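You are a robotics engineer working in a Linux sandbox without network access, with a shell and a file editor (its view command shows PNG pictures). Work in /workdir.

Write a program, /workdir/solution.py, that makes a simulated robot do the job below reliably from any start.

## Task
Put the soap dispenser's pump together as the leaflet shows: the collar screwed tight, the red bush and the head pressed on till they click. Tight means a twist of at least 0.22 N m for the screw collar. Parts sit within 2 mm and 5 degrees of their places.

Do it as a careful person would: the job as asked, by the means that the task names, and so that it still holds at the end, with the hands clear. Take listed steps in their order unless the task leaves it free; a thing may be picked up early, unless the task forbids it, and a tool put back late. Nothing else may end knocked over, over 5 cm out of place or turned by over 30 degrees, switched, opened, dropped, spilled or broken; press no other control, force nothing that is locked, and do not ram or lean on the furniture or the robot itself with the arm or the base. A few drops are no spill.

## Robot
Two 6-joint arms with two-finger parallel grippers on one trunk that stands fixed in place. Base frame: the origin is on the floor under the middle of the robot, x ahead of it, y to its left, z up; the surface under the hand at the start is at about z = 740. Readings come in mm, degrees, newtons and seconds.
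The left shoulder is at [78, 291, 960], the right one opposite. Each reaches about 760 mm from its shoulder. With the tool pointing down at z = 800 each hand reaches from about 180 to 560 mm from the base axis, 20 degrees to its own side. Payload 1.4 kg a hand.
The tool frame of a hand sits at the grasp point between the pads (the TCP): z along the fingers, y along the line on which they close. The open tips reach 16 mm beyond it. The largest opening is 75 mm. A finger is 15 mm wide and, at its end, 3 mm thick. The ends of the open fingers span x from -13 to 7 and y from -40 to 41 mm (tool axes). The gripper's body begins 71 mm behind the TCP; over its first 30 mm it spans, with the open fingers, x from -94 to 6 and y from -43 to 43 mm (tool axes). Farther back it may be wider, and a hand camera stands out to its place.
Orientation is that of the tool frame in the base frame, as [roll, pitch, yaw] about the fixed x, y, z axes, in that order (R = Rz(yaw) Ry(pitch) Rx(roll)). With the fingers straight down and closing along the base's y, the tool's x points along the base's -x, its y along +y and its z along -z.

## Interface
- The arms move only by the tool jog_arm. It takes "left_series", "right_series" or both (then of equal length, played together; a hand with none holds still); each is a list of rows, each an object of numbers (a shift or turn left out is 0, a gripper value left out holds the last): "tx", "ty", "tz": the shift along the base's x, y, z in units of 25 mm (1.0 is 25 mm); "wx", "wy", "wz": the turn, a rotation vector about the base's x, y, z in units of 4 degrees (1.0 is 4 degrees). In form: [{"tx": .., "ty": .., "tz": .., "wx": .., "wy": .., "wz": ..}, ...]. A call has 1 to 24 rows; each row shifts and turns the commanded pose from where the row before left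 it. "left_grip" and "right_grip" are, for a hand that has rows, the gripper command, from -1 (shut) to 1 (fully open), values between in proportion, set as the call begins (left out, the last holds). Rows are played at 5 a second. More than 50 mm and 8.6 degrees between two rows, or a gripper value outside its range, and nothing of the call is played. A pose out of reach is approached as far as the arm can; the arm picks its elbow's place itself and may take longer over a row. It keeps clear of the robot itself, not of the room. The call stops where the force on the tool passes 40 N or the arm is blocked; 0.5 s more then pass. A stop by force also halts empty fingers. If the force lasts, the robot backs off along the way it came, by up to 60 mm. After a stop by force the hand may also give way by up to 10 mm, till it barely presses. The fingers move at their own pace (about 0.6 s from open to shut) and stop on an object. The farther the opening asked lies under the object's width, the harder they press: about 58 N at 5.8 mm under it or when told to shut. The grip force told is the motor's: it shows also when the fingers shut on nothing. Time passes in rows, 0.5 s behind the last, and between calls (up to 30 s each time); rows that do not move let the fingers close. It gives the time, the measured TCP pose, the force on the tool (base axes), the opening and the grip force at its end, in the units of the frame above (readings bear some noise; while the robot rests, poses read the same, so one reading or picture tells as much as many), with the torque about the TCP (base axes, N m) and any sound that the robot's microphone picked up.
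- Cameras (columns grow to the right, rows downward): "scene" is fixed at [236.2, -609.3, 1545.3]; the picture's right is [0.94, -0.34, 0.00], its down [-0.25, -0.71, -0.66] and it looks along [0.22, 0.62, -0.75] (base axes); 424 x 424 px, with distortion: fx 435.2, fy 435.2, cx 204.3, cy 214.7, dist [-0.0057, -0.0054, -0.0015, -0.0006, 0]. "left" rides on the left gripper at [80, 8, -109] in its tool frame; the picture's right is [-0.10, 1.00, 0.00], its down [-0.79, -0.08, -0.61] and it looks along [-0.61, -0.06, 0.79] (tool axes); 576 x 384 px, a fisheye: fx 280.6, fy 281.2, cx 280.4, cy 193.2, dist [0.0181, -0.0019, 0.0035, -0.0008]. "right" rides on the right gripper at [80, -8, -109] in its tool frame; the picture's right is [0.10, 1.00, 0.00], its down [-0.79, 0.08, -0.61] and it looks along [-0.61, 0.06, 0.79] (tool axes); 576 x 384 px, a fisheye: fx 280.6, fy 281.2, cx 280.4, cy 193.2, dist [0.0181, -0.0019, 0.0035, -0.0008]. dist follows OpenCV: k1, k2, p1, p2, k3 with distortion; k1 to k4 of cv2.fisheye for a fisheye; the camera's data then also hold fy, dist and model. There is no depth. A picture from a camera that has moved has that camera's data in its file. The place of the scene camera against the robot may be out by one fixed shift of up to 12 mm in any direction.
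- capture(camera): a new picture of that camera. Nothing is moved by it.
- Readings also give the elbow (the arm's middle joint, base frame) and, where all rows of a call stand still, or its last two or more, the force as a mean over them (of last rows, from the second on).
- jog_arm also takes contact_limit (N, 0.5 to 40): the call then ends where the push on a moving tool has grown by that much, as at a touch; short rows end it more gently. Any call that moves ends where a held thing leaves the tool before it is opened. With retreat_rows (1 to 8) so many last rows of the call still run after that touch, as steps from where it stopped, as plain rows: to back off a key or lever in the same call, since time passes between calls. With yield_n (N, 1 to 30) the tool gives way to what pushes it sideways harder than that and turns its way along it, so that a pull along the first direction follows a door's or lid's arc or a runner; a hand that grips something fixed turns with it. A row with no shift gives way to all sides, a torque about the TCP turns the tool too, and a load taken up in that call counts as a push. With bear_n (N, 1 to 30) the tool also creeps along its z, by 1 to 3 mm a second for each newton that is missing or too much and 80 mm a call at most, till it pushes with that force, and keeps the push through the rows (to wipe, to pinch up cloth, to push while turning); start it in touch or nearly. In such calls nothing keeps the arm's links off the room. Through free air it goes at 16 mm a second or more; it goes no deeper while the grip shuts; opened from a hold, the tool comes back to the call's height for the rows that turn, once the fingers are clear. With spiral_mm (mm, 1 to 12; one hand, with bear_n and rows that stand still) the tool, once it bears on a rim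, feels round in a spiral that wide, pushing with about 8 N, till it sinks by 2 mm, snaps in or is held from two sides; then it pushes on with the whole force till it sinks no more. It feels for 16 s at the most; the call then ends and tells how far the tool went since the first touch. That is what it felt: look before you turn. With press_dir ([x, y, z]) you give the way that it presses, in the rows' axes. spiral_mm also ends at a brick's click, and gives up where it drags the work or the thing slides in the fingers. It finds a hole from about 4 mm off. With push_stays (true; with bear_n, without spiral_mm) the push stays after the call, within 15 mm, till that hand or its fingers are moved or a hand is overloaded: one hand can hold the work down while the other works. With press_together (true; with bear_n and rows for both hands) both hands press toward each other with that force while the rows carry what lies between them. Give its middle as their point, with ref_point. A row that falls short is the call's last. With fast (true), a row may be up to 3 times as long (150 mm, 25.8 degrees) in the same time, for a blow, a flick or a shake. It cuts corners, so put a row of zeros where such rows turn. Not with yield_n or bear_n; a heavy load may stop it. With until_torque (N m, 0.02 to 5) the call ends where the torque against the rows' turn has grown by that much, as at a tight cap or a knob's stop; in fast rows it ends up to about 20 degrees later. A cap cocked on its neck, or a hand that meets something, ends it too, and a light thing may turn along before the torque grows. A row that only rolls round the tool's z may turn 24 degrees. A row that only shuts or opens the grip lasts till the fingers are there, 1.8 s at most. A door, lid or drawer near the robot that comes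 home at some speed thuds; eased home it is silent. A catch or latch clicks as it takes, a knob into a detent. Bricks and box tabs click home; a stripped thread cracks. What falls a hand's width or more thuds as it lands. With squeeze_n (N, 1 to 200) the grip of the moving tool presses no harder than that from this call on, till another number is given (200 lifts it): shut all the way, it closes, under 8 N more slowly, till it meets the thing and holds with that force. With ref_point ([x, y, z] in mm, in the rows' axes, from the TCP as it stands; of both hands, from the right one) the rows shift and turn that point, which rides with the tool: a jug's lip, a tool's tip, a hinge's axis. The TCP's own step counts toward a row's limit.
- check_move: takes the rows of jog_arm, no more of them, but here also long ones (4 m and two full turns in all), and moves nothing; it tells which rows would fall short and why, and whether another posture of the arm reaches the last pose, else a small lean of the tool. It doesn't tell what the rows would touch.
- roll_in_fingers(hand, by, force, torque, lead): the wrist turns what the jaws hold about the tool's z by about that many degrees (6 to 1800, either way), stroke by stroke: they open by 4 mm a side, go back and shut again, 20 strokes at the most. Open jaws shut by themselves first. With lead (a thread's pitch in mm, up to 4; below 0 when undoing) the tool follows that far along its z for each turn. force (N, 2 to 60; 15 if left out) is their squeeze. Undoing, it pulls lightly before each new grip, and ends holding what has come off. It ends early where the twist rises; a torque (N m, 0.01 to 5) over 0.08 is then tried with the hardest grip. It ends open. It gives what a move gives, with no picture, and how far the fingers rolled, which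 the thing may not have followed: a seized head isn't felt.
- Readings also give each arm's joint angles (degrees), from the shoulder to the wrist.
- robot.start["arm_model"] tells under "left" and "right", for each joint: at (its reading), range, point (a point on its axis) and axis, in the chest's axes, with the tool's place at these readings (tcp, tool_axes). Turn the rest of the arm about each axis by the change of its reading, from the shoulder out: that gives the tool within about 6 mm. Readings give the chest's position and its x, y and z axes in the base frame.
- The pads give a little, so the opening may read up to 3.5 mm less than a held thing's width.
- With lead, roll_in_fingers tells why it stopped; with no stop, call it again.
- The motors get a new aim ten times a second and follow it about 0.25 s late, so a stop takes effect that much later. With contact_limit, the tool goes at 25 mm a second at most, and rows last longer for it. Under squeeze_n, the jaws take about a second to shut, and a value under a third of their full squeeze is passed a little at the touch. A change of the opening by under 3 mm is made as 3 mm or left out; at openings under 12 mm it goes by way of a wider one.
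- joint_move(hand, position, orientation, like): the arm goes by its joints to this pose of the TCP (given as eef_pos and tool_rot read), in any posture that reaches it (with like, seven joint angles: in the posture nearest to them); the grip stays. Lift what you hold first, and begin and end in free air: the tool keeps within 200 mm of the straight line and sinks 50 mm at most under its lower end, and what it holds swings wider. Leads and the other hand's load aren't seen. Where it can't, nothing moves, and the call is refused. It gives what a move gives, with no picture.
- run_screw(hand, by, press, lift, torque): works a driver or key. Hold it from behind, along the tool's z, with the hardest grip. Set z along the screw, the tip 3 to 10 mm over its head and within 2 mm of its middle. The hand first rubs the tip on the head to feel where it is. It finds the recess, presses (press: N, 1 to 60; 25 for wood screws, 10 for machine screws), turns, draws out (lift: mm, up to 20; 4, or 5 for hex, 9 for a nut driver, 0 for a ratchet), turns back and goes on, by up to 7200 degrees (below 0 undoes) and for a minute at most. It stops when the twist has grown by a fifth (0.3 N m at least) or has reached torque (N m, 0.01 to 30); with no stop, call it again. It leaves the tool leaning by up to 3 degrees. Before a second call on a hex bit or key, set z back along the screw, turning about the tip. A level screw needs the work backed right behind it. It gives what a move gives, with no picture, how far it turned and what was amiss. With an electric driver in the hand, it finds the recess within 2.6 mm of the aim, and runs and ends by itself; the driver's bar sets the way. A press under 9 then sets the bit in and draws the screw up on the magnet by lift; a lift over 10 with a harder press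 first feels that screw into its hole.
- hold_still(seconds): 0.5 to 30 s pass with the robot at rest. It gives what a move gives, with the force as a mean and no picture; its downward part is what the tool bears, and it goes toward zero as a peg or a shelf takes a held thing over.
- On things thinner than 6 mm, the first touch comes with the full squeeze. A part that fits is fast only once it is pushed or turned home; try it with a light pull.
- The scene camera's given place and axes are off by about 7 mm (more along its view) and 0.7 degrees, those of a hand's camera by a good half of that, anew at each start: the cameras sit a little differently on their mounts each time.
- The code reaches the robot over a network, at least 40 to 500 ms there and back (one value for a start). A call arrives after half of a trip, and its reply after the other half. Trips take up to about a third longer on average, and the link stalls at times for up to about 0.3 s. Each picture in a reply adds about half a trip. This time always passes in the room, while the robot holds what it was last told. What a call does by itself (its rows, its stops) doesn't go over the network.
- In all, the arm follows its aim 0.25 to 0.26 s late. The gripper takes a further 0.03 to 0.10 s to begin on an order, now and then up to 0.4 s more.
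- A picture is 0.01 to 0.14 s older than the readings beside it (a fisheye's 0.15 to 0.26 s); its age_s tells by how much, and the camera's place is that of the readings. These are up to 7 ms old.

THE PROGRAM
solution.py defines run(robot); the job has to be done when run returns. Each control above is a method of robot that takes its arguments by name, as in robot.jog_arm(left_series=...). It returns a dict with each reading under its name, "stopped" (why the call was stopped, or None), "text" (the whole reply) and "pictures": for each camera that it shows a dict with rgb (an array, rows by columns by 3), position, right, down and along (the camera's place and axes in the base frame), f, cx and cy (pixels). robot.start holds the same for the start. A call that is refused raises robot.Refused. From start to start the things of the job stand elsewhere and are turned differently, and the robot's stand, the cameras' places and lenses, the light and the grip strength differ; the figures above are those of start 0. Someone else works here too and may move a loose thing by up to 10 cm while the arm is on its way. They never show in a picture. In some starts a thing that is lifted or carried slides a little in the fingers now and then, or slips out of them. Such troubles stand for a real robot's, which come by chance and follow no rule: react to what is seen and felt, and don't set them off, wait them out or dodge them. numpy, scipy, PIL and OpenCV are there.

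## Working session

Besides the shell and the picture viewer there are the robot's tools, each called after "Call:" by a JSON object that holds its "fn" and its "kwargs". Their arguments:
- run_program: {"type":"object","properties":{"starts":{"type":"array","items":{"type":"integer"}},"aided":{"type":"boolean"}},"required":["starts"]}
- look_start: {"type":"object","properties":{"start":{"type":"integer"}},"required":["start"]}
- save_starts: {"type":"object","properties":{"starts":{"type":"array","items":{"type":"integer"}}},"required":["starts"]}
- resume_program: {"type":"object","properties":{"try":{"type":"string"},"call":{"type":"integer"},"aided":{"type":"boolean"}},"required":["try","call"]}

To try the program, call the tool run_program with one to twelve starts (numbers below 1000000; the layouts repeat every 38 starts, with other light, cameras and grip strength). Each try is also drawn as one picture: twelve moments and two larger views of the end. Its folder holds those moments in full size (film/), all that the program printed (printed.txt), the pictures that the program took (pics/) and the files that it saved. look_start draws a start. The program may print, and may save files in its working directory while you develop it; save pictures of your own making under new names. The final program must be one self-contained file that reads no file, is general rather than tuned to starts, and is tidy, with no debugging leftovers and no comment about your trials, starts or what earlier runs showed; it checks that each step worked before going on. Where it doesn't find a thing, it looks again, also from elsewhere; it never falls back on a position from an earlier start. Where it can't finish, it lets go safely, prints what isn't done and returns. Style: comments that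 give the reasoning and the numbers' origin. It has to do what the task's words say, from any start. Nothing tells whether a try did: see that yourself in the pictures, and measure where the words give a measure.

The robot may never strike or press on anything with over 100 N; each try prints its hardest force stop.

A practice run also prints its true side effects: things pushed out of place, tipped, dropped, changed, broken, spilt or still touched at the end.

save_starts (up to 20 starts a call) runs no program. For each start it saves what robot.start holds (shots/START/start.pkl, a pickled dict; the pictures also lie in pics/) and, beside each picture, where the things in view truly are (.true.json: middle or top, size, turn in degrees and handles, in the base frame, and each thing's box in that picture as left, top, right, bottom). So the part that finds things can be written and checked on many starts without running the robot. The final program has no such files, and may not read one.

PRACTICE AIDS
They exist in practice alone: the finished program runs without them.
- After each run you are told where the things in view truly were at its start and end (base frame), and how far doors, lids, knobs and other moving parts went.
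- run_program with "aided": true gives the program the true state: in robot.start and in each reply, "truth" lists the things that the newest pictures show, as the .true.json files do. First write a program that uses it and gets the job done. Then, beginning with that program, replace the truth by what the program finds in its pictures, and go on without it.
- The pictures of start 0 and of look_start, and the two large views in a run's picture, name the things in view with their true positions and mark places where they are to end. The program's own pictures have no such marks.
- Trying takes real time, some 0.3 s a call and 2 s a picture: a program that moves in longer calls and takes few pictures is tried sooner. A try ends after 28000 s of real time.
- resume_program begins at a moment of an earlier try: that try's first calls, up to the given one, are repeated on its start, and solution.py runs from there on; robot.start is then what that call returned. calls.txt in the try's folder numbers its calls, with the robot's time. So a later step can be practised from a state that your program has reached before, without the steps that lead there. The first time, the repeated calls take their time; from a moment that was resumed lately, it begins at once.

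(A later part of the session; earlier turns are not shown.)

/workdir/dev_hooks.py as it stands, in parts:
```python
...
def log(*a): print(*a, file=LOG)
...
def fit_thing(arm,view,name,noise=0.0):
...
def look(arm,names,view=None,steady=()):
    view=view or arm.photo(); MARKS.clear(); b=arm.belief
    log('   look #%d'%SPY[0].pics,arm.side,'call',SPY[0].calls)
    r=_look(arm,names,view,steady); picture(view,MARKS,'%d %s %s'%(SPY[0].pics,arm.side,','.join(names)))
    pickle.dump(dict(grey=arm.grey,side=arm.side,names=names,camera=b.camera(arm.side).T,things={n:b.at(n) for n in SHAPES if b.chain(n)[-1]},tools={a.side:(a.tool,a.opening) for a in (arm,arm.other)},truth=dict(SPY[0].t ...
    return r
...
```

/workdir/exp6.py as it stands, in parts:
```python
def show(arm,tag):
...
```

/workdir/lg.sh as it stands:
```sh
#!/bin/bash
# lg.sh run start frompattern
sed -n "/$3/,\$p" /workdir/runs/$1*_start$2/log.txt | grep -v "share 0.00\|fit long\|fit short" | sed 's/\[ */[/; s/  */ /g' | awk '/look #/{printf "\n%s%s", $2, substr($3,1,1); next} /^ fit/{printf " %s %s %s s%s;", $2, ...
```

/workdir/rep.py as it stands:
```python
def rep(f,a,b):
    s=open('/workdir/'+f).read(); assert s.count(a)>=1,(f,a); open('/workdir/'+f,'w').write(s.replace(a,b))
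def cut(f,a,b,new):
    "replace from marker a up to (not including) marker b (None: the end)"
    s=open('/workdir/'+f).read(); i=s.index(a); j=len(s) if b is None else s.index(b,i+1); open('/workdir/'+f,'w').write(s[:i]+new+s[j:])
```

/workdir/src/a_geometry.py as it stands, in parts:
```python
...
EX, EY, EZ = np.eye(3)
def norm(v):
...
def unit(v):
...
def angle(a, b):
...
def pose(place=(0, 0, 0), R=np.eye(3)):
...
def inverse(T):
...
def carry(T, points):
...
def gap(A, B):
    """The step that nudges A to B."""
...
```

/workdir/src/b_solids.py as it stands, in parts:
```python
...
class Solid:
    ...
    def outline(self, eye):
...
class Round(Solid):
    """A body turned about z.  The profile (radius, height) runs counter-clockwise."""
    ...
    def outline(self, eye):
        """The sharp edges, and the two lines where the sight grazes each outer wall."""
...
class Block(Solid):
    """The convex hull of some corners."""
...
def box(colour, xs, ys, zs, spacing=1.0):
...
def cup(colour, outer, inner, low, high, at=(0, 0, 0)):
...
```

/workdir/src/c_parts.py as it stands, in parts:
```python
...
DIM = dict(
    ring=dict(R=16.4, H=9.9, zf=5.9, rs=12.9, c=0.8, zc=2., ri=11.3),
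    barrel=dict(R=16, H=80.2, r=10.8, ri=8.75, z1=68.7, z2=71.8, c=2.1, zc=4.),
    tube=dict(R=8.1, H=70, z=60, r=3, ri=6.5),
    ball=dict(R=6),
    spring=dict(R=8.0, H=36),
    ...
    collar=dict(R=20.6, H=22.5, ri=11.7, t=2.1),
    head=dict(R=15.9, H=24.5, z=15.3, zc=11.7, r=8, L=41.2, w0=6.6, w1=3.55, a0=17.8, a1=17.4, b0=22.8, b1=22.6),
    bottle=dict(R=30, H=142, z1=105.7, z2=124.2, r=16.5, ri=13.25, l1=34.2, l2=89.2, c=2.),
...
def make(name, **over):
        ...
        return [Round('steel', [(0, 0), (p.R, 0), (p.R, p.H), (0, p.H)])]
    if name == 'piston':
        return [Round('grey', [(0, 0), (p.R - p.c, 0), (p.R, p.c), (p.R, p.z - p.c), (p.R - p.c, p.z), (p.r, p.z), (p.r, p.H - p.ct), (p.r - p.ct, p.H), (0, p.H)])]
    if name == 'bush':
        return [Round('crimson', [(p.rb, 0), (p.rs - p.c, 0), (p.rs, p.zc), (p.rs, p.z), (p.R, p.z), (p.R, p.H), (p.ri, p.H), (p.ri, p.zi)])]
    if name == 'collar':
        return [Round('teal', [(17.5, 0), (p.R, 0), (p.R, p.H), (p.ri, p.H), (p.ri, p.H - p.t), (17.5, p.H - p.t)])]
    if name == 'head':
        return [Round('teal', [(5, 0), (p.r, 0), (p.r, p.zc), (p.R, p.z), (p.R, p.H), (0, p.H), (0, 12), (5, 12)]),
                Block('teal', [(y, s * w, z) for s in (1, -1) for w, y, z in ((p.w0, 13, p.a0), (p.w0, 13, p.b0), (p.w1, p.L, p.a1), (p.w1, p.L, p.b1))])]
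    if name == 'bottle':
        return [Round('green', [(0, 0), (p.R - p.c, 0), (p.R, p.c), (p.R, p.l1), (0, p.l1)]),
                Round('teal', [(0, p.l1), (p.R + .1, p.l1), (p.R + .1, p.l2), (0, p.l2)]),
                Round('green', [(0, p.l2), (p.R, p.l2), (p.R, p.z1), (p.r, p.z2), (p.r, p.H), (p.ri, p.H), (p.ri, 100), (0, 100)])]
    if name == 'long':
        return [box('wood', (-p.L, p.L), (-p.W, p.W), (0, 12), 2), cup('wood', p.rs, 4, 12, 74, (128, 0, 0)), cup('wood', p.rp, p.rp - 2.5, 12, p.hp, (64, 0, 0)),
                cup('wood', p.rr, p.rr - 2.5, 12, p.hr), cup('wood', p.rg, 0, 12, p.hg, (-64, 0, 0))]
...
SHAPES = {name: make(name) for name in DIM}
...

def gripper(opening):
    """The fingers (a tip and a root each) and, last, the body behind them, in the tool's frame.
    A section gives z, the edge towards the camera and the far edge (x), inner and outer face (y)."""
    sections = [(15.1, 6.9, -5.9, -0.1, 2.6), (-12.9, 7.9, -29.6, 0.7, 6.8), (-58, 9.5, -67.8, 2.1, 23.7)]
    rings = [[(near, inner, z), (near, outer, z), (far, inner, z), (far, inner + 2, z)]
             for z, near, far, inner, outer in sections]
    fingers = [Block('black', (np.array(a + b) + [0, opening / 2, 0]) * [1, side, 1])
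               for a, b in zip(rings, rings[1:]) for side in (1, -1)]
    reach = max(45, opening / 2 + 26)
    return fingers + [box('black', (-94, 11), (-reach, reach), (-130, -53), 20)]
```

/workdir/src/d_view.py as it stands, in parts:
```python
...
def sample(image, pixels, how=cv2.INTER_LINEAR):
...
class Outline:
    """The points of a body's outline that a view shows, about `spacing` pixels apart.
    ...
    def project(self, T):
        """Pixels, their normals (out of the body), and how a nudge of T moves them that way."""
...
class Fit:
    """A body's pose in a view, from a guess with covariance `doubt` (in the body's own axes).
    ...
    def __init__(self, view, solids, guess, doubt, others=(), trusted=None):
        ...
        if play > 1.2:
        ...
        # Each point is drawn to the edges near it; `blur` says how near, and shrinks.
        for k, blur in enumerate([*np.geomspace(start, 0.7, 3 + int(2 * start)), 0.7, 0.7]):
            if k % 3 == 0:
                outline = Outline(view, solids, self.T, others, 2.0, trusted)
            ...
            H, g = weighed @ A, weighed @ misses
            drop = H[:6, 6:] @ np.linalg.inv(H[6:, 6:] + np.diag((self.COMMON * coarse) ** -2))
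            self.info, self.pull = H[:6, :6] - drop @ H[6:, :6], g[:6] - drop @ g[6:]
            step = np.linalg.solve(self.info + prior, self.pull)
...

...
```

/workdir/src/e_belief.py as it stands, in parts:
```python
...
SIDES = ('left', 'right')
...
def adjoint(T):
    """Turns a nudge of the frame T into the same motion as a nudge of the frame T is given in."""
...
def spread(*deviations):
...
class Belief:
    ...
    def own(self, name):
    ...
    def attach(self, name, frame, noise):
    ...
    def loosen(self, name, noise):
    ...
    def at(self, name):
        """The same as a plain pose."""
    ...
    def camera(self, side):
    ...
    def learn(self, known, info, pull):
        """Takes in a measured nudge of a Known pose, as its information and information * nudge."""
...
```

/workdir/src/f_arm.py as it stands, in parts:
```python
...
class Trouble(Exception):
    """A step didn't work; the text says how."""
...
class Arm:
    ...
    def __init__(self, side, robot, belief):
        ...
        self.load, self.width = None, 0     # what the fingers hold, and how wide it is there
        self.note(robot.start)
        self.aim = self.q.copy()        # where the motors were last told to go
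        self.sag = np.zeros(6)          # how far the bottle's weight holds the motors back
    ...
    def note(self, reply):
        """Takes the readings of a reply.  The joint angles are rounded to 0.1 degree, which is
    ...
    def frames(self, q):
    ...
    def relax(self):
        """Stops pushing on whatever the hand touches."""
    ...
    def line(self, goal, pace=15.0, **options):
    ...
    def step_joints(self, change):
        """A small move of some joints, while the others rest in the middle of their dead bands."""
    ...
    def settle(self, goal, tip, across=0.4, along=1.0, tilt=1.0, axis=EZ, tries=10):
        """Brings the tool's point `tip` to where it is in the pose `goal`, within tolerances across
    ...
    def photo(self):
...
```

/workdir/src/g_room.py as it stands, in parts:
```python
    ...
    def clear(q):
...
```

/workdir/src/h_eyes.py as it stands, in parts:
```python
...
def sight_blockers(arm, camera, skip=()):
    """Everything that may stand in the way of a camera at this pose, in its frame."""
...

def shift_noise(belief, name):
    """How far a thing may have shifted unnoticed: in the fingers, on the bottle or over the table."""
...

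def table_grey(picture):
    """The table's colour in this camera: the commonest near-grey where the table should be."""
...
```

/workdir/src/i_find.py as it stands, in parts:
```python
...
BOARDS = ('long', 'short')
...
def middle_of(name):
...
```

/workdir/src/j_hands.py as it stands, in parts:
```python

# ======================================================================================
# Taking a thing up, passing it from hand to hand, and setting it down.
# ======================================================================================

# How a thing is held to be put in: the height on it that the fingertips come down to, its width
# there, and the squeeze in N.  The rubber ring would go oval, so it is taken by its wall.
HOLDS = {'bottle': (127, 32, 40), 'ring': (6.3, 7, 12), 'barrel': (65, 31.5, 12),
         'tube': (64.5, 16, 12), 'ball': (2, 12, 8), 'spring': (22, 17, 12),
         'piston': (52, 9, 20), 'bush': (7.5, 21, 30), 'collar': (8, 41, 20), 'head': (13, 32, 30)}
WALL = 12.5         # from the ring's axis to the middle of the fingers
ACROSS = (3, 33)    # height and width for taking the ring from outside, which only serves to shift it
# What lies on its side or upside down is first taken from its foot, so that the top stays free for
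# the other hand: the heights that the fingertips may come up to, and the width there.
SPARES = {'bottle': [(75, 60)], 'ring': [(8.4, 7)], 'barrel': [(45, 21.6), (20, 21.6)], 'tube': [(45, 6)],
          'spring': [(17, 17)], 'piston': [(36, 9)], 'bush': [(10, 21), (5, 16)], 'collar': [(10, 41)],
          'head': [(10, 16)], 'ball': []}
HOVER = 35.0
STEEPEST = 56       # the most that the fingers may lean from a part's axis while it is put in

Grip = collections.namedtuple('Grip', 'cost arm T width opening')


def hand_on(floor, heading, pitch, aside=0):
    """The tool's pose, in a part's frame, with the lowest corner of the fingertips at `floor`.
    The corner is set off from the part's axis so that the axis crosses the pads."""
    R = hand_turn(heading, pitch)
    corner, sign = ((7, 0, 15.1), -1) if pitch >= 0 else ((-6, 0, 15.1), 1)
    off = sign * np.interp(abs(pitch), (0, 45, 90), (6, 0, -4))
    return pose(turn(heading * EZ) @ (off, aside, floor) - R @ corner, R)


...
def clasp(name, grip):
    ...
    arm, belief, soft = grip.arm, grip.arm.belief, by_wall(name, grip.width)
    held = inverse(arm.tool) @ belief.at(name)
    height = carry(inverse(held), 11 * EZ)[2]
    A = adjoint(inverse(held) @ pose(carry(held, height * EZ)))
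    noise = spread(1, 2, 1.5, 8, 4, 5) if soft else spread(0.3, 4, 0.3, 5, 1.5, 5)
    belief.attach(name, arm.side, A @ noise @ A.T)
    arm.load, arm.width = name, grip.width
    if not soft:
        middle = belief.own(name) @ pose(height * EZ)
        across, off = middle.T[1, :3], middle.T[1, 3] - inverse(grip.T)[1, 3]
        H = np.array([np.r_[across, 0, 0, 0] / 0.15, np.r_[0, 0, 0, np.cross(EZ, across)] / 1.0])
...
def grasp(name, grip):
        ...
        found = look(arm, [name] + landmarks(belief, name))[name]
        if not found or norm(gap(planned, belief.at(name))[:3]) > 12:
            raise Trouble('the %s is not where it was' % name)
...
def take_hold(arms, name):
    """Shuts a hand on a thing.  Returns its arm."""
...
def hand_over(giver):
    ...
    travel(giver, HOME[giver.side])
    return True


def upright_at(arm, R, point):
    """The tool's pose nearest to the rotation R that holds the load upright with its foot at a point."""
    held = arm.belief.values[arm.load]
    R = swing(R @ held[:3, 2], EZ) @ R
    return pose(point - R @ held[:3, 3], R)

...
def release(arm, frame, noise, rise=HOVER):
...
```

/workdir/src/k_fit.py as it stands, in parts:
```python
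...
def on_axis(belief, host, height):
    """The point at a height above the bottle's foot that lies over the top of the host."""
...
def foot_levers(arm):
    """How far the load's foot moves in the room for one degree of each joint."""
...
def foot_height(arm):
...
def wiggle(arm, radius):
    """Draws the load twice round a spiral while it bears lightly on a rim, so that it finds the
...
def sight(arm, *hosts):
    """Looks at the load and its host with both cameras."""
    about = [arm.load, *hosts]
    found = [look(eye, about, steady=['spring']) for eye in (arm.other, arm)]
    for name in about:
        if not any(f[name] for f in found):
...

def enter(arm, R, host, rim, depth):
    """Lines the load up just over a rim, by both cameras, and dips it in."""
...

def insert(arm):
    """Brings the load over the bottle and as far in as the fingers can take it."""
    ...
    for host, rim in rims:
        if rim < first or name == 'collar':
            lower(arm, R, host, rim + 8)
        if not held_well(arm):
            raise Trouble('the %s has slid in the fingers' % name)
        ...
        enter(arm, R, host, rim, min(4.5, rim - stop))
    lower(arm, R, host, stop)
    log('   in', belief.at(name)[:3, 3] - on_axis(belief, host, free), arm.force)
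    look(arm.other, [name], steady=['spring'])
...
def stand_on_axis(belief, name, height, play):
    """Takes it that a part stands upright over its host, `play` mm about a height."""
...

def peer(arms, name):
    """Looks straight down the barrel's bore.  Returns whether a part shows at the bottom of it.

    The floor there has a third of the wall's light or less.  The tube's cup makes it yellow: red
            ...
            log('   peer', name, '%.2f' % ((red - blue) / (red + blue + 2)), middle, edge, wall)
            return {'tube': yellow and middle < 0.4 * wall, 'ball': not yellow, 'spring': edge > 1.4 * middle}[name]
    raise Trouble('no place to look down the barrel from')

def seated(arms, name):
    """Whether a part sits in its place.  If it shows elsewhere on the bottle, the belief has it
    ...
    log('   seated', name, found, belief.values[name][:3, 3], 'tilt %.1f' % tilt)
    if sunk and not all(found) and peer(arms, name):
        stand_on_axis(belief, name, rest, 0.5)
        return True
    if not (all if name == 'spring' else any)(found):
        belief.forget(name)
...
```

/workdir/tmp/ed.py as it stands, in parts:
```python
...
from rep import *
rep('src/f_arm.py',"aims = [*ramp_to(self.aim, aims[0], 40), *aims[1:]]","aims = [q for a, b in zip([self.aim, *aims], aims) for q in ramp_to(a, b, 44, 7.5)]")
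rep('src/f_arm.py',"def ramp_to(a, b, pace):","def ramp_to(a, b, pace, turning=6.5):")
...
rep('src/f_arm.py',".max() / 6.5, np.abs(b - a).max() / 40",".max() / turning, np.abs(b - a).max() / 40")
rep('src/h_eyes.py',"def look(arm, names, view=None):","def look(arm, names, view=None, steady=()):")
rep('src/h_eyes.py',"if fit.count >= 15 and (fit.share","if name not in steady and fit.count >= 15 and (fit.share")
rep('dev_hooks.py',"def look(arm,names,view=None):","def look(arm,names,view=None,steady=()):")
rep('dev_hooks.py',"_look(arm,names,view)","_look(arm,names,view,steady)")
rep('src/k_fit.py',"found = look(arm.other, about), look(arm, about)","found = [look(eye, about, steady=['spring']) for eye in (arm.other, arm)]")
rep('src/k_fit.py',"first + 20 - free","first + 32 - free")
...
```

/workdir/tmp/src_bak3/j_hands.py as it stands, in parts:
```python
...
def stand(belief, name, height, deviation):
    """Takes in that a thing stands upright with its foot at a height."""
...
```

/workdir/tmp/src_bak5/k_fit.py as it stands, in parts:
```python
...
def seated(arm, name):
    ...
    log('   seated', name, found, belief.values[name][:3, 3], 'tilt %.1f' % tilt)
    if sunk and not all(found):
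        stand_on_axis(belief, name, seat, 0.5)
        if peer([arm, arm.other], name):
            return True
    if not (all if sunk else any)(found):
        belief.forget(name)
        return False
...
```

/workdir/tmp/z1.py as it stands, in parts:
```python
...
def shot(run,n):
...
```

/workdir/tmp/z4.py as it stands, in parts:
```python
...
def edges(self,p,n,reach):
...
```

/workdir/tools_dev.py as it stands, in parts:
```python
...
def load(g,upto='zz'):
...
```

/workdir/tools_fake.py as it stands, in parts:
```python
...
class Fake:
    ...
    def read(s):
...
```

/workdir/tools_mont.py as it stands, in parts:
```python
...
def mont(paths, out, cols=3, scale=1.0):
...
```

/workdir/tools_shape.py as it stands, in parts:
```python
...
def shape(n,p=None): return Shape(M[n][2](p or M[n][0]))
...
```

```bash
cd /workdir && cp -r src tmp/src_bak7 && python3 - <<'E'
from rep import rep
rep('src/d_view.py',"""        for k, blur in enumerate([*np.geomspace(start, 0.7, 3 + int(2 * start)), 0.7, 0.7]):
""","""        blurs = [*np.geomspace(start, 0.7, 3 + int(2 * start)), 0.7, 0.7]
        for k, blur in enumerate(blurs):
""")
rep('src/d_view.py',"""            drop = H[:6, 6:] @ np.linalg.inv(H[6:, 6:] + np.diag((self.COMMON * coarse) ** -2))
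""","""            # Till the last round the outline has to stay on the edges, so they get no common shift.
            common = self.COMMON * (coarse if k == len(blurs) - 1 else 0.01)
            drop = H[:6, 6:] @ np.linalg.inv(H[6:, 6:] + np.diag(common ** -2))
""")
E
cat > tmp/z5.py <<'E'
"refit logged looks with old and new Fit"
exec(open('/workdir/tmp/z1.py').read().split("if __name__")[0])
import random,collections,types
old={}; [exec(open(f).read(),old) for f in sorted(glob.glob('/workdir/tmp/src_bak7/[a-d]*.py'))]
random.seed(int(sys.argv[1])); fs=[f for f in sorted(glob.glob('/workdir/runs/04[689]_start*/ov/*.pkl')) if int(f[-7:-4])>14]; R=collections.defaultdict(list)
for f in random.sample(fs,int(sys.argv[2])):
    run,n=f.split('/')[3],int(f[-7:-4])
    try: v,d=shot(run,n)
    except Exception: continue
    back=inverse(d['camera'])
    for name in d['names']:
        if name in BOARDS or name not in d['things']: continue
        T=back@d['things'][name]; oth=[(SHAPES[k],back@X) for k,X in d['things'].items() if k!=name]+[(gripper(o),back@X) for X,o in d['tools'].values()]
        D=spread(.5,.5,.5,.5,.5,1); a=Fit(v,SHAPES[name],T,D,oth); old['Round']=Round; b=old['Fit'](v,SHAPES[name],T,D,oth)
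        if a.count>15 and b.count>15:
            mid=middle_of(name); al=lambda f:norm(carry(f.T,mid))-norm(carry(T,mid))
            R[name].append((b.share,a.share,b.surprise,a.surprise,al(b),al(a)))
pickle.dump(R,open('/workdir/tmp/z5_%s.pkl'%sys.argv[1],'wb'))
E
cat > tmp/z5r.py <<'E'
import pickle,numpy as np
np.set_printoptions(suppress=True,precision=2)
A,B=[pickle.load(open('/workdir/tmp/z5_%d.pkl'%k,'rb')) for k in (1,2)]
for n in A:
    r=np.array(A[n]+B[n]); print('%-7s%4d'%(n,len(r)),'share p5/50',*[np.percentile(r[:,k],[5,50]) for k in (0,1)],'surp p50/95',*[np.percentile(r[:,k],[50,95]) for k in (2,3)],'along mean/sd',*[np.array([r[:,k].mean(),r[:,k].std()]) for k in (4,5)])
E
export OMP_NUM_THREADS=1; time (python3 tmp/z5.py 1 600 & python3 tmp/z5.py 2 600; wait); python3 tmp/z5r.py
```

```text
Traceback (most recent call last):
  File "/workdir/tmp/z5.py", line 14, in <module>
    D=spread(.5,.5,.5,.5,.5,1); a=Fit(v,SHAPES[name],T,D,oth); old['Round']=Round; b=old['Fit'](v,SHAPES[name],T,D,oth)
                                                                                     ~~~~~~~~~~^^^^^^^^^^^^^^^^^^^^^^^^
  File "<string>", line 217, in __init__
  File "<string>", line 185, in misfit
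NameError: name 'adjoint' is not defined
Traceback (most recent call last):
  File "/workdir/tmp/z5.py", line 14, in <module>
    D=spread(.5,.5,.5,.5,.5,1); a=Fit(v,SHAPES[name],T,D,oth); old['Round']=Round; b=old['Fit'](v,SHAPES[name],T,D,oth)
                                                                                     ~~~~~~~~~~^^^^^^^^^^^^^^^^^^^^^^^^
  File "<string>", line 217, in __init__
  File "<string>", line 185, in misfit
NameError: name 'adjoint' is not defined

real	0m0.588s
user	0m0.956s
sys	0m0.126s
Traceback (most recent call last):
  File "/workdir/tmp/z5r.py", line 3, in <module>
    A,B=[pickle.load(open('/workdir/tmp/z5_%d.pkl'%k,'rb')) for k in (1,2)]
                     ~~~~^^^^^^^^^^^^^^^^^^^^^^^^^^^^^^^^^
FileNotFoundError: [Errno 2] No such file or directory: '/workdir/tmp/z5_1.pkl'
```

```bash
cd /workdir && sed -i 's/\[a-d\]\*/[a-e]*/' tmp/z5.py && export OMP_NUM_THREADS=1; time (python3 tmp/z5.py 1 1000 & python3 tmp/z5.py 2 1000; wait); python3 tmp/z5r.py
```

```text
bottle  816 share p5/50 [0.71 0.95] [0.8  0.96] surp p50/95 [0.67 1.71] [0.7  1.77] along mean/sd [-0.4   2.24] [0.17 2.03]
head    124 share p5/50 [0.69 0.87] [0.7  0.87] surp p50/95 [1.06 5.12] [1.06 5.16] along mean/sd [1.04 1.93] [1.03 1.86]
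barrel  409 share p5/50 [0.61 0.94] [0.56 0.94] surp p50/95 [1.09 2.67] [0.98 2.54] along mean/sd [-0.74  2.14] [-0.75  1.83]
tube    189 share p5/50 [0.   0.93] [0.   0.93] surp p50/95 [0.99 2.56] [1.13 2.69] along mean/sd [0.64 1.58] [1.02 1.55]
spring  190 share p5/50 [0.14 1.13] [0.14 1.27] surp p50/95 [0.72 1.96] [0.78 2.13] along mean/sd [-1.09  1.95] [-0.91  1.94]
ring    212 share p5/50 [0.69 0.93] [0.73 0.94] surp p50/95 [0.78 2.97] [0.78 2.46] along mean/sd [0.   1.76] [-0.07  1.51]
bush    180 share p5/50 [0.64 0.85] [0.67 0.86] surp p50/95 [0.82 2.26] [0.74 1.84] along mean/sd [-0.69  1.41] [-0.53  1.18]
collar  172 share p5/50 [0.55 0.88] [0.54 0.88] surp p50/95 [0.77 2.02] [0.79 2.06] along mean/sd [-0.61  1.12] [-0.7   1.07]
piston  197 share p5/50 [0.74 0.91] [0.75 0.92] surp p50/95 [1.09 2.95] [1.09 2.88] along mean/sd [1.31 1.99] [1.28 1.84]
ball    104 share p5/50 [0. 1.] [0. 1.] surp p50/95 [0.35 0.99] [0.37 1.12] along mean/sd [0.34 0.23] [0.35 0.23]
real	1m38.204s
user	3m11.043s
sys	0m1.749s
```

```bash
cd /workdir && cat > tmp/z6.py <<'E'
exec(open('/workdir/tmp/z1.py').read().split("if __name__")[0])
import random
name=sys.argv[1]; L=[]
for f in sorted(glob.glob('/workdir/runs/04[689]_start*/ov/*.pkl')):
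    d=pickle.load(open(f,'rb'))
    if name not in d['names'] or name not in d['things']: continue
    run,n=f.split('/')[3],int(f[-7:-4]); v,d=shot(run,n); back=inverse(d['camera'])
    T=back@d['things'][name]; oth=[(SHAPES[k],back@X) for k,X in d['things'].items() if k!=name]+[(gripper(o),back@X) for X,o in d['tools'].values()]
    a=Fit(v,SHAPES[name],T,spread(.5,.5,.5,.5,.5,1),oth)
    if a.count>15 and a.share>.6: L.append((a.surprise,run,n,T,a.T,oth))
pickle.dump(L,open('/workdir/tmp/z6_%s.pkl'%name,'wb'))
L.sort(key=lambda e:-e[0]); ims=[]; seen=[]
for s,run,n,T,F,oth in L:
    if seen.count(run)>0: continue
    seen.append(run); v,_=shot(run,n); o=Outline(v,SHAPES[name],F,oth,2); print(run,n,'%.1f'%s,gap(T,F))
    im=show(v,[(o.project(F)[0],(0,255,0))],380,crop=8); ims.append(cv2.copyMakeBorder(im,0,384-im.shape[0],0,384-im.shape[1],0))
    if len(ims)==8: break
cv2.imwrite('/workdir/tmp/m.png',np.vstack([np.hstack(ims[:4]),np.hstack(ims[4:])])); print(len(L))
E
python3 tmp/z6.py head
```

```text
049_start3 199 10.6 [-3.58 -2.76  2.56  1.61 -1.12  1.73]
049_start11 203 8.3 [-0.37  3.46 -1.97 -0.66  1.65 -3.3 ]
049_start10 199 4.9 [-0.93 -1.66  0.87 -4.9   0.58 -0.05]
046_start1 194 3.6 [ 0.57 -4.41 -0.32 -3.45 -0.61  1.13]
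049_start7 217 3.2 [ 2.32  5.96 -0.47  1.89 -0.37 -1.42]
049_start19 199 3.2 [ 0.13 -3.36 -0.32 -3.02 -0.17  1.32]
046_start6 193 3.0 [ 2.29  4.68 -0.34  1.81 -0.38 -1.52]
046_start0 202 2.9 [-2.53  2.98 -0.19  1.98  0.94 -0.39]
225
```

View /workdir/tmp/m.png

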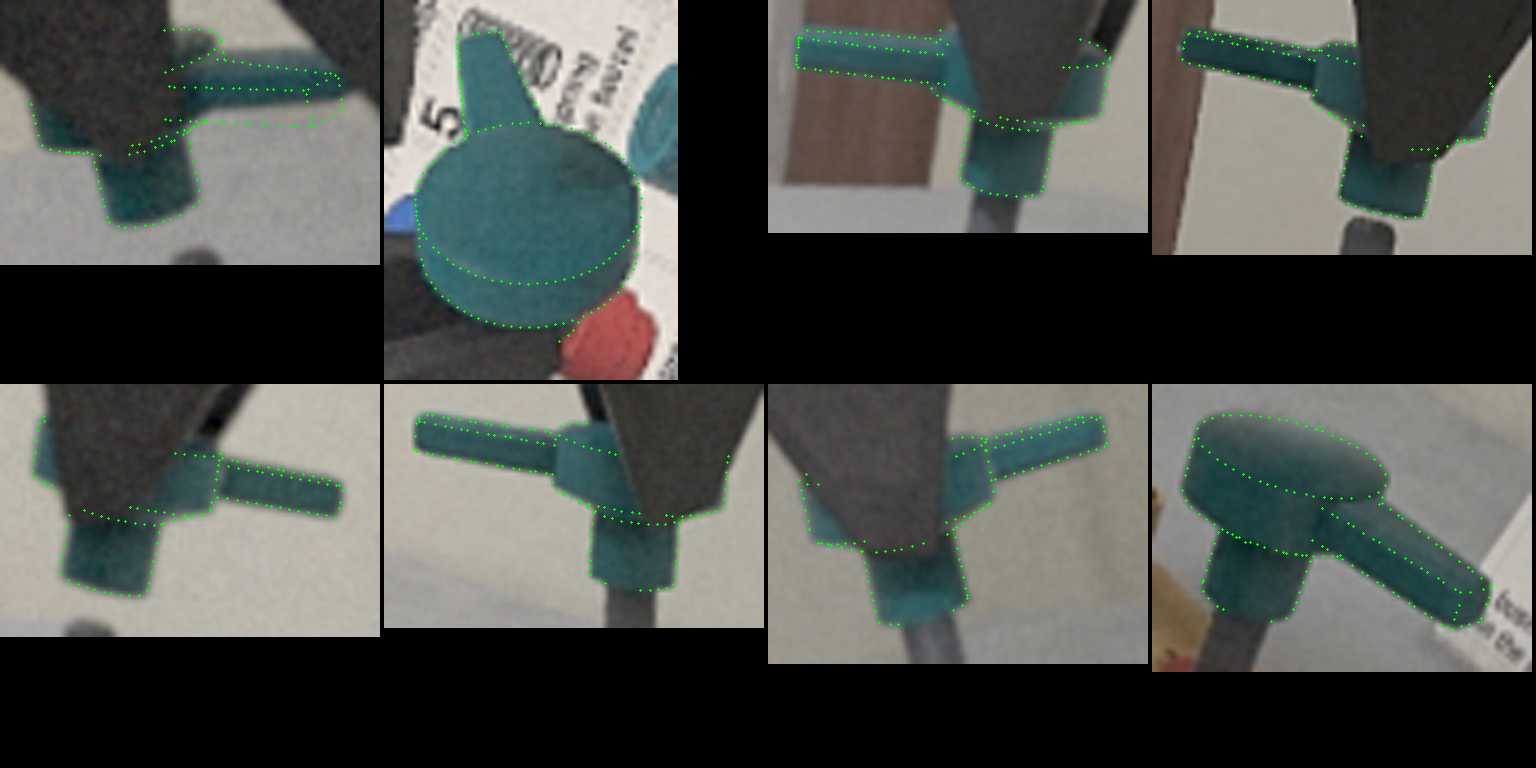

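```bash
cd /workdir && python3 - <<'E'
from rep import rep
rep('src/c_parts.py',"(p.R, p.z), (p.R, p.H), (0, p.H), (0, 12), (5, 12)]),","(p.R, p.z), (p.R, p.H), (p.rd, p.Hd), (0, p.Ht), (0, 12), (5, 12)]),")
rep('src/c_parts.py',"head=dict(R=15.9, H=24.5,","head=dict(R=15.9, H=23.5, rd=12, Hd=25, Ht=25.8,")
E
cat > tmp/z7.py <<'E'
exec(open('/workdir/tmp/z1.py').read().split("if __name__")[0])
import random,time
name=sys.argv[1]; keys=sys.argv[2].split(','); L=pickle.load(open('/workdir/tmp/z6_%s.pkl'%name,'rb')); random.seed(0)
L=[e for e in L if e[0]<4]; L=random.sample(L,min(70,len(L))); V=[shot(e[1],e[2])[0] for e in L]
def score(p):
    S=make(name,**p); out=[]
    for v,e in zip(V,L):
        f=Fit(v,S,e[3],spread(.5,.5,.5,.5,.5,1),e[5])
        if f.count<15: continue
        u,n,_=f.outline.project(f.T); o,w=f.outline.edges(u,n,3); r=f.outline.on_rim
        out.append((np.exp(-.5*(o/.45)**2)*(w>.15)).max(1)[r].mean()-.01*min(f.surprise,4)**2)
    return np.mean(out)
p={k:DIM[name][k] for k in keys}; best=score(p); print('start',best,flush=True); t0=time.time()
for step in (.6,.3,.15):
    for k in keys:
        for d in (step,-step):
            moved=False
            while time.time()-t0<500:
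                s=score({**p,k:p[k]+d})
                if s>best+3e-4: best=s; p[k]=round(p[k]+d,2); moved=True
                else: break
            if moved: break
    print(step,'%.4f'%best,p,flush=True)
E
export OMP_NUM_THREADS=1; (python3 tmp/z7.py head H,rd,Hd,Ht,z,zc,r,L,w0,w1,a0,a1,b0,b1 > tmp/o1.txt 2>&1 &  (python3 tmp/z6.py piston >/dev/null; python3 tmp/z7.py piston r,z,H,c,ct; python3 tmp/z6.py bush > /dev/null; python3 tmp/z7.py bush z,rs,ri,c,H) > tmp/o2.txt 2>&1; wait); cat tmp/o1.txt tmp/o2.txt
```

```text
start 0.5631932555273217
0.6 0.6593 {'H': 24.1, 'rd': 12.6, 'Hd': 25.6, 'Ht': 25.8, 'z': 15.3, 'zc': 11.7, 'r': 8, 'L': 41.2, 'w0': 6.6, 'w1': 3.55, 'a0': 17.2, 'a1': 17.4, 'b0': 22.8, 'b1': 22.6}
0.3 0.6651 {'H': 24.4, 'rd': 12.6, 'Hd': 25.6, 'Ht': 25.8, 'z': 15.6, 'zc': 11.7, 'r': 7.7, 'L': 41.2, 'w0': 6.6, 'w1': 3.55, 'a0': 17.2, 'a1': 17.4, 'b0': 22.8, 'b1': 22.6}
0.15 0.6753 {'H': 24.55, 'rd': 12.6, 'Hd': 25.75, 'Ht': 25.8, 'z': 15.6, 'zc': 11.85, 'r': 7.7, 'L': 41.05, 'w0': 6.6, 'w1': 3.55, 'a0': 17.2, 'a1': 17.4, 'b0': 22.8, 'b1': 22.6}
start 0.7162135237199364
0.6 0.7387 {'r': 4.7, 'z': 12.1, 'H': 66.2, 'c': 0.9, 'ct': 1.0}
0.3 0.7473 {'r': 4.7, 'z': 12.1, 'H': 66.5, 'c': 0.9, 'ct': 1.6}
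0.15 0.7473 {'r': 4.7, 'z': 12.1, 'H': 66.5, 'c': 0.9, 'ct': 1.6}
start 0.6340461120748354
0.6 0.6429 {'z': 6.4, 'rs': 8.2, 'ri': 5.1, 'c': 0.9, 'H': 15}
0.3 0.6693 {'z': 6.1, 'rs': 8.5, 'ri': 5.4, 'c': 0.9, 'H': 15.3}
0.15 0.6712 {'z': 6.1, 'rs': 8.2, 'ri': 5.4, 'c': 0.9, 'H': 15.3}
```

```bash
cd /workdir && ./lg.sh 049 8 "CHECKPOINT tube" 170 | sed '/CHECKPOINT ball/q' | grep -v "^ try" | sed -n '16,75p'; python3 - <<'E'
import re
L=open('/workdir/runs/049_start8/log.txt').read()
print(re.findall(r'look #(\d+) \w+ call \d+\n(?:.*fit.*\n)*   (?:peer|seated) tube',L))
E
```

```text
#71l bottle 99 0.97 s0.5;
#72l tube 120 0.99 s1.2;
#73r tube 167 0.93 s1.1;
 in hand tube lean 15 tips 64.0 opening 15.4 [19.33 0.6 78.06]
#74l tube 116 0.96 s1.2; barrel 135 0.99 s1.7;
#75r tube 168 0.94 s0.8; barrel 192 0.93 s2.1;
#76l tube 113 0.99 s1.3; barrel 127 0.99 s1.2;
#77r tube 167 0.95 s0.9; barrel 192 0.93 s1.4;
 lined up True [0.63 0.3 3.7 ] tilt 0.3
 dipped [-0.89 -1.17 -6.49] [-1.3 -1.2 0.2]
 lower [-0.78 -1.74 -3.4 ] [2.9 2.7 1.1]
 lower [-1.55 -1.53 -1.98] [2.6 0.9 0.3]
 lower [-0.37 -0.8 0.5 ] [1.7 2.1 1. ]
 lower [-0.16 -0.79 0.53] [0.7 0.1 1.8]
 in hand tube lean 15 tips 63.7 opening 15.4 [19.59 0.58 77.71]
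#78l tube 34 0.90 s1.4; barrel 125 0.94 s2.2;
#79r tube 121 0.92 s1.8; barrel 207 0.97 s2.0;
#80l tube 30 0.75 s1.6; barrel 126 0.93 s1.7;
#81r tube 120 0.93 s1.7; barrel 207 0.94 s1.9;
 lined up True [1.38 1.08 4.34] tilt 0.3
 dipped [0.17 -0.03 -1.17] [-3.5 -2.5 1.5]
 in [0.17 -0.03 0.83] [-3.5 -2.5 1.5]
#82l tube 12 0.90 s1.3;
#83l bottle 101 0.96 s1.7;
#84r bottle 362 0.87 s1.4; tube 84 0.69 s4.7; tube* 55 0.87 s3.0;
 seated tube [False, True] [-2.39 1.13 86.95] tilt 2.7
#85l barrel 245 0.61 s5.5; barrel* 247 0.57 s3.0; bottle 118 0.97 s0.7;
 peer tube 0.50 29.299261 39.30137 50.39499
SEATED tube False
 tube belief [338.6 -70.05 863.09] tilt 2.7 sd [1.88 1.78 1.52] truth [349.0, -70.0, 859.0] 5 [823.0, 895.0]
 bottle belief [339.89 -70.19 812.18] tilt 0.1 sd [0.83 0.86 0.26] truth [350.0, -73.0, 811.0] 0 [740.0, 882.0]
#86l bottle 97 1.18 s0.5; tube 130 0.95 s1.6;
#87r bottle 196 0.91 s0.8;
 seated tube [True, None] [-0.6 0.31 96.58] tilt 0.6
#88l barrel 248 0.68 s6.4; barrel* 249 0.63 s3.5; bottle 97 1.18 s0.2;
 peer tube 0.52 29.581108 39.604908 52.882423
SEATED tube False
 tube belief [339.62 -69.47 872.75] tilt 0.6 sd [1. 0.99 1.11] truth [349.0, -70.0, 859.0] 5 [823.0, 895.0]
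 bottle belief [339.9 -70.21 812.18] tilt 0.1 sd [0.83 0.86 0.26] truth [350.0, -73.0, 811.0] 0 [740.0, 882.0]
grasp tube right cost 1.9 opening 30 pitch 15
#89r tube 89 0.29 s1.6; tube* 41 0.88 s3.5; bottle 368 0.80 s2.0;
#90r tube 45 0.63 s0.9; tube* 47 0.62 s0.3; bottle 367 0.88 s1.1;
#91r tube 38 0.84 s2.1;
 at grip True [0.55 -0.25 0.54 -0.55 0.54 -2.19]
 shut 26.6 10.5
TROUBLE ('tube',) the fingers did not close on the tube
#92l bottle 169 0.99 s1.1;
#93r bottle 342 0.83 s1.7;
 seated tube [None, False] [-0.34 0.64 95.8 ] tilt 0.1
#94l barrel 233 0.85 s6.1; barrel* 235 0.80 s4.1; bottle 114 0.99 s0.4;
 peer tube 0.48 4.45889 6.4390554 45.73424
SEATED tube True
 tube belief [339.82 -69.67 800.11] tilt 0.0 sd [1.03 1.03 0.56] truth [349.0, -73.0, 799.0] 0 [764.0, 834.0]
 bottle belief [339.96 -70.37 812.11] tilt 0.0 sd [0.83 0.85 0.26] truth [349.0, -73.0, 811.0] 0 [740.0, 882.0]
CHECKPOINT ball call 239 real 447 cpu 93
['84', '85', '87', '88', '93', '94']
```

```bash
cd /workdir && python3 - <<'E'
from tools_mont import mont
fs=['runs/049_start8/ov/%03d.jpg'%n for n in (82,84,85,86,91,94)]
mont(fs,'tmp/m.png',6,.6)
E
echo ok
```

```text
ok
```

View /workdir/tmp/m.png

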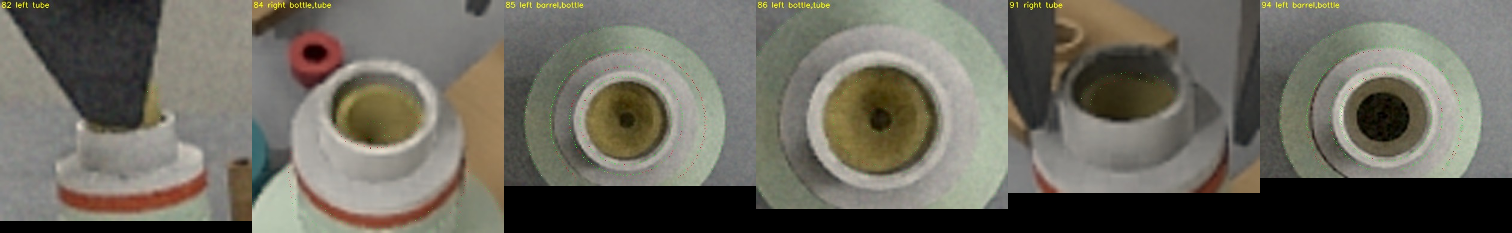

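```bash
cd /workdir && python3 - <<'E'
from rep import rep, cut
s=open('src/c_parts.py').read()
a,b=s.index('# ====='),s.index('def gripper')
s=s[:a]+'''# ======================================================================================
# The things of the job, each with its foot at z = 0.  Their measures come from fitting these
# shapes to close pictures of them.
# ======================================================================================

SHAPES = {
    'ring': [Round('orange', [(11.3, 0), (12.1, 0), (12.9, 2), (12.9, 5.9), (16.4, 5.9), (16.4, 9.9), (11.3, 9.9)])],
    'barrel': [Round('white', [(4, 0), (8.7, 0), (10.8, 4), (10.8, 68.7), (16, 68.7), (16, 71.8), (10.8, 71.8),
                               (10.8, 80.2), (8.75, 80.2), (8.75, 6), (4, 2)])],
    'tube': [Round('yellow', [(0, 0), (3, 0), (3, 60), (8.1, 60), (8.1, 70), (6.5, 70), (2, 64), (0, 64)])],
    'ball': [Round('blue', [(6 * np.sin(a), 6 - 6 * np.cos(a)) for a in np.linspace(0, np.pi, 19)])],
    'spring': [cup('steel', 8, 0, 0, 36)],
    'piston': [Round('grey', [(0, 0), (7.45, 0), (8.25, 0.8), (8.25, 11.3), (7.45, 12.1), (4.7, 12.1), (4.7, 65.2),
                              (3.3, 66.6), (0, 66.6)])],
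    'bush': [Round('crimson', [(6.3, 0), (7.3, 0), (8.2, 2), (8.2, 6), (10.6, 6), (10.6, 15.1), (5.3, 15.1), (5.3, 9)])],
    'collar': [Round('teal', [(17.5, 0), (20.6, 0), (20.6, 22.5), (11.7, 22.5), (11.7, 20.4), (17.5, 20.4)])],
    'head': [Round('teal', [(5, 0), (7.8, 0), (7.8, 11.8), (15.9, 15.6), (15.9, 24.5), (12.6, 25.8), (0, 25.8), (0, 12), (5, 12)]),
             Block('teal', [(x, side * y, z) for x, y in ((13, 6.6), (41.1, 3.55)) for side in (1, -1) for z in (17.3, 22.7)])],
    'bottle': [Round('green', [(0, 0), (28, 0), (30, 2), (30, 34.2), (0, 34.2)]),
               cup('teal', 30.1, 0, 34.2, 89.2),
               Round('green', [(0, 89.2), (30, 89.2), (30, 105.7), (16.5, 124.2), (16.5, 142), (13.25, 142), (13.25, 100), (0, 100)])],
    # The two drying boards with their holders and pegs, and the leaflet on its stand.
    'long': [box('wood', (-160, 160), (-44.2, 44.2), (0, 12), 2), cup('wood', 7, 4, 12, 74, (128, 0, 0)),
             cup('wood', 11.8, 9.3, 12, 20, (64, 0, 0)), cup('wood', 16.3, 13.8, 12, 19.6), cup('wood', 5.3, 0, 12, 25.6, (-64, 0, 0))],
    'short': [box('wood', (-128, 128), (-44.2, 44.2), (0, 12), 2), cup('wood', 13.7, 11.2, 12, 62, (-96, 0, 0)),
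              cup('wood', 5, 3, 12, 18, (-32, 0, 0)), cup('wood', 4.4, 0, 12, 31.4, (32, 0, 0)), cup('wood', 11.3, 8.8, 12, 20, (96, 0, 0))],
    'leaflet': [Block('white', [(x, y, z) for y in (-210, 210) for x, z in ((0, 0), (193, 0), (133, 265))], 4)]}


'''+s[b:]
open('src/c_parts.py','w').write(s)

# ---- looking
cut('src/h_eyes.py','def shift_noise(','def table_grey(','''def finger_noise(held, *deviations):
    """A covariance in a held thing's own axes, from deviations in the tool's axes about the point
    of its axis that is nearest to the middle of the pads."""
    A = adjoint(inverse(held) @ pose(carry(held, carry(inverse(held), 11 * EZ) * EZ)))
    return A @ spread(*deviations) @ A.T


def shift_noise(belief, name):
    """How far a thing may have shifted unnoticed: in the fingers, on the bottle or over the table.
    Between flat pads it can slide and pivot, but hardly lean; the soft ring can."""
    frame, middle = belief.frames[name], pose(SHAPES[name][0].middle)
    if frame in SIDES:
        return finger_noise(belief.values[name], *((4, 3, 4, 9, 12, 9) if name == 'ring' else (4, 0.6, 4, 3, 12, 3)))
    if frame != 'room':
        return adjoint(middle) @ spread(1, 1, 3, 3, 3, 9) @ adjoint(middle).T
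    A = adjoint(middle @ pose(R=belief.at(name)[:3, :3].T))
    return A @ spread(6, 6, 0.2, 0.3, 0.3, 5) @ A.T


def unmoved(arm, view):
    """Whether a hand's load shows within 0.6 pixels of where it did when it was last learnt from.
    Such a picture has the same errors as that one, so it has nothing more to teach."""
    if arm.last_seen is None:
        return False
    T, share = arm.last_seen
    blockers = sight_blockers(arm, arm.belief.camera(arm.side).T, [arm.load])
    fit = Fit(view, SHAPES[arm.load], T, np.zeros((6, 6)), blockers)
    moved = fit.count and np.sqrt(np.mean((fit.outline.project(T)[2] @ gap(T, fit.T)) ** 2))
    log('      still', arm.load, fit.count, 'share %.2f was %.2f moved %.2f' % (fit.share, share, moved))
    return fit.share > share - 0.2 and moved < 0.6


def follow_shift(arm, view, name, fit):
    """If a thing fits poorly, looks for it a little and then much farther off.  A wider search
    finds false fits as well, so it has to explain clearly more of the picture; all the more for
    the other hand's load, which its fingers may hide but for a sliver."""
    least = 0.8 if name == arm.other.load else 0.65
    for scale in (1 / 16, 1):
        if fit.count < 15 or fit.share > 0.75 and fit.surprise < 4:
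            break
        noise = scale * shift_noise(arm.belief, name)
        wider = fit_thing(arm, view, name, noise)[1]
        gain = wider.share * wider.count / (fit.share * fit.count + 1e-6)
        if wider.share > least and wider.surprise < 4 and gain > (1.12 if fit.surprise < 4 else 0.93):
            arm.belief.loosen(name, noise)
            fit = wider
    return fit


def look(arm, names, view=None, steady=()):
    """Takes a picture and learns from each of the named things that is found about where the belief
    has it.  Returns name: True (found), False (not there) or None (out of sight, or too dim to tell)."""
    view, found = view or arm.photo(), {}
    for name in names:
        if name == arm.load and unmoved(arm, view):
            found[name] = True
            continue
        seen, fit = fit_thing(arm, view, name)
        if name not in steady:
            fit = follow_shift(arm, view, name, fit)
        if fit.count < 15 or 0.45 < fit.share <= 0.6 and fit.surprise < 3:
            found[name] = None
        else:
            found[name] = bool(fit.share > 0.6 and fit.surprise < 4)
        if found[name]:
            arm.belief.learn(seen, fit.info, fit.pull)
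            if name == arm.load:
                arm.last_seen = fit.T, fit.share
    return found


''')
rep('src/f_arm.py',"""        self.note(robot.start)
""","""        self.last_seen = None               # the load's last fit in this hand's camera: pose and share
        self.note(robot.start)
""")
rep('src/j_hands.py',"""    held = inverse(arm.tool) @ belief.at(name)
    height = carry(inverse(held), 11 * EZ)[2]
    A = adjoint(inverse(held) @ pose(carry(held, height * EZ)))
    noise = spread(1, 2, 1.5, 8, 4, 5) if soft else spread(0.3, 4, 0.3, 5, 1.5, 5)
    belief.attach(name, arm.side, A @ noise @ A.T)
    arm.load, arm.width = name, grip.width
    if not soft:
        middle = belief.own(name) @ pose(height * EZ)
""","""    held = inverse(arm.tool) @ belief.at(name)
    belief.attach(name, arm.side, finger_noise(held, *((1, 2, 1.5, 8, 4, 5) if soft else (0.3, 4, 0.3, 5, 1.5, 5))))
    arm.load, arm.width, arm.last_seen = name, grip.width, None
    if not soft:
        middle = belief.own(name) @ pose(carry(inverse(held), 11 * EZ) * EZ)
""")
rep('src/j_hands.py',"if not found or norm(gap(planned","if found is False or norm(gap(planned")

# ---- putting in
rep('src/k_fit.py',"for eye in (arm.other, arm)]\n    for name in about","for eye in (arm, arm.other)]\n    for name in about")
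cut('src/k_fit.py','def enter(','def insert(','''def line_up(arm, R, host, rim):
    """Brings the load's foot just over a rim, till both cameras agree that it is there.  Returns
    how far the foot moves for one degree of the shoulder."""
    belief = arm.belief
    arm.line(upright_at(arm, R, on_axis(belief, host, rim + 9)), 6, free=False)
    for enough in (0.4, 0.6, 0.7, 0.9, 1.2):
        sight(arm, host)
        way, foot = foot_levers(arm)[:, 1], belief.values[arm.load][:3, 3]
        goal = upright_at(arm, R, on_axis(belief, host, rim) + 4.5 * way / way[2])
        if arm.settle(goal, foot, across=enough, along=2.5, tilt=1.5, axis=unit(way), tries=0):
            break
        arm.settle(goal, foot, across=0.4, along=1.8, tilt=1.0, axis=unit(way))
    log('   lined up', enough, belief.at(arm.load)[:3, 3] - on_axis(belief, host, rim), 'tilt %.1f' % angle(belief.at(arm.load)[:3, 2], EZ))
    return way


def enter(arm, R, host, rim, depth):
    """Dips the load in past a rim.  One that skids off over the rim is lined up anew."""
    belief, name = arm.belief, arm.load
    for skid in (2, 4, 8):
        way = line_up(arm, R, host, rim)
        # The ball is let fall from here.  Fingertips that followed it into the bore would catch there.
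        if depth <= 0:
            return
        # The shoulder alone takes it down, as every joint that moves adds to the scatter.
        arm.step_joints(np.eye(6)[1] * (rim - depth - 1.5 - foot_height(arm)) / way[2])
        for radius in (2, 5, 5, None):
            off = belief.at(name)[:3, 3] - on_axis(belief, host, rim)
            log('   dipped', off, arm.force)
            if off[2] < max(0.3 * depth, 1) - depth:
                return
            if radius is None or norm(off[:2]) > skid:
                break
            wiggle(arm, radius)
    raise Trouble('the %s does not go into the %s' % (name, host))


def lower(arm, R, host, height):
    """Takes the load straight down, in steps so short that a snag pushes with a few newtons only.
    Returns whether it got there."""
    step, stalls = 6, 0
    while foot_height(arm) > height + 2.5 and stalls < 3:
        before = foot_height(arm)
        aim = max(before - step, height)
        arm.line(upright_at(arm, R, on_axis(arm.belief, host, aim)), 5, free=False)
        log('   lower', arm.belief.at(arm.load)[:3, 3] - on_axis(arm.belief, host, aim), arm.force)
        step = min(step + 3, 15)
        if foot_height(arm) > aim + 3:
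            step = 6
            wiggle(arm, 2)
        stalls += foot_height(arm) > before - 1.5
    return stalls < 3


''')
rep('src/k_fit.py',"""        if rim < first or name == 'collar':
            lower(arm, R, host, rim + 8)
""","""        if (rim < first or name == 'collar') and not lower(arm, R, host, rim + 9):
            raise Trouble('the %s is stuck' % name)
""")
rep('src/k_fit.py',"""    lower(arm, R, host, stop)
""","""    # What sticks well inside is better let go: drawing it out again would lift the barrel with it.
    if not lower(arm, R, host, stop):
        arm.relax()
        sight(arm)
        if foot_height(arm) > rim - 6:
            raise Trouble('the %s is stuck' % name)
""")
rep('src/k_fit.py',"""Returns whether a part shows at the bottom of it.
""","""Returns whether a part shows in it, and whether
    it lies at the bottom.
""")
rep('src/k_fit.py',"""            return {'tube': yellow and middle < 0.4 * wall, 'ball': not yellow, 'spring': edge > 1.4 * middle}[name]
""","""            inside = {'tube': yellow, 'ball': not yellow, 'spring': edge > 1.4 * middle}[name]
            return inside, name != 'tube' or middle < 0.4 * wall
""")
rep('src/k_fit.py',"""    if sunk and not all(found) and peer(arms, name):
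        stand_on_axis(belief, name, rest, 0.5)
        return True
""","""    if sunk and not all(found):
        inside, down = peer(arms, name)
        if inside:
            stand_on_axis(belief, name, rest if down else height, 0.5)
            return down
""")
rep('src/k_fit.py',"def peer(",'''def jiggle(arms):
    """A part may hang in the barrel by friction alone.  Rocking the barrel in the neck frees it."""
    arm = take_hold(arms, 'barrel')
    wiggle(arm, 4)
    release(arm, 'bottle', spread(0.5, 0.5, 0.3, 0.5, 0.5, 1), 60)


def peer(''')
rep('src/m_job.py',"""        return True
    for arm in arms:
        arm.clicked = False
""","""        return True
    if belief.frames.get(name) == 'bottle' and name in ('tube', 'spring', 'piston'):
        jiggle(arms)
        if seated(arms, name):
            return True
    for arm in arms:
        arm.clicked = False
""")
rep('dev_hooks.py',"    view=view or arm.photo(); MARKS.clear()","    view=view or arm.photo(); MARKS.clear(); arm.__dict__.setdefault('last_seen',None)")
E
grep -n "def cut" -A6 rep.py; python3 build.py dev_hooks.py dev_run.py; sed -i 's/\/^ fit\/{/\/^ still\/{printf " still %s %s %s m%s;",$2,$5,$7,$9; next} \/^ fit\/{/' lg.sh; cat lg.sh | tail -1 | cut -c1-330
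```

```text
3:def cut(f,a,b,new):
4-    "replace from marker a up to (not including) marker b (None: the end)"
5-    s=open('/workdir/'+f).read(); i=s.index(a); j=len(s) if b is None else s.index(b,i+1); open('/workdir/'+f,'w').write(s[:i]+new+s[j:])
2701 lines
sed -n "/$3/,\$p" /workdir/runs/$1*_start$2/log.txt | grep -v "share 0.00\|fit long\|fit short" | sed 's/\[ */[/; s/  */ /g' | awk '/look #/{printf "\n%s%s", $2, substr($3,1,1); next} /^ still/{printf " still %s %s %s m%s;",$2,$5,$7,$9; next} /^ fit/{printf " %s %s %s s%s;", $2,$3,$5,$7; next} {printf "\n%s", $0}' | grep -v "^ *
```

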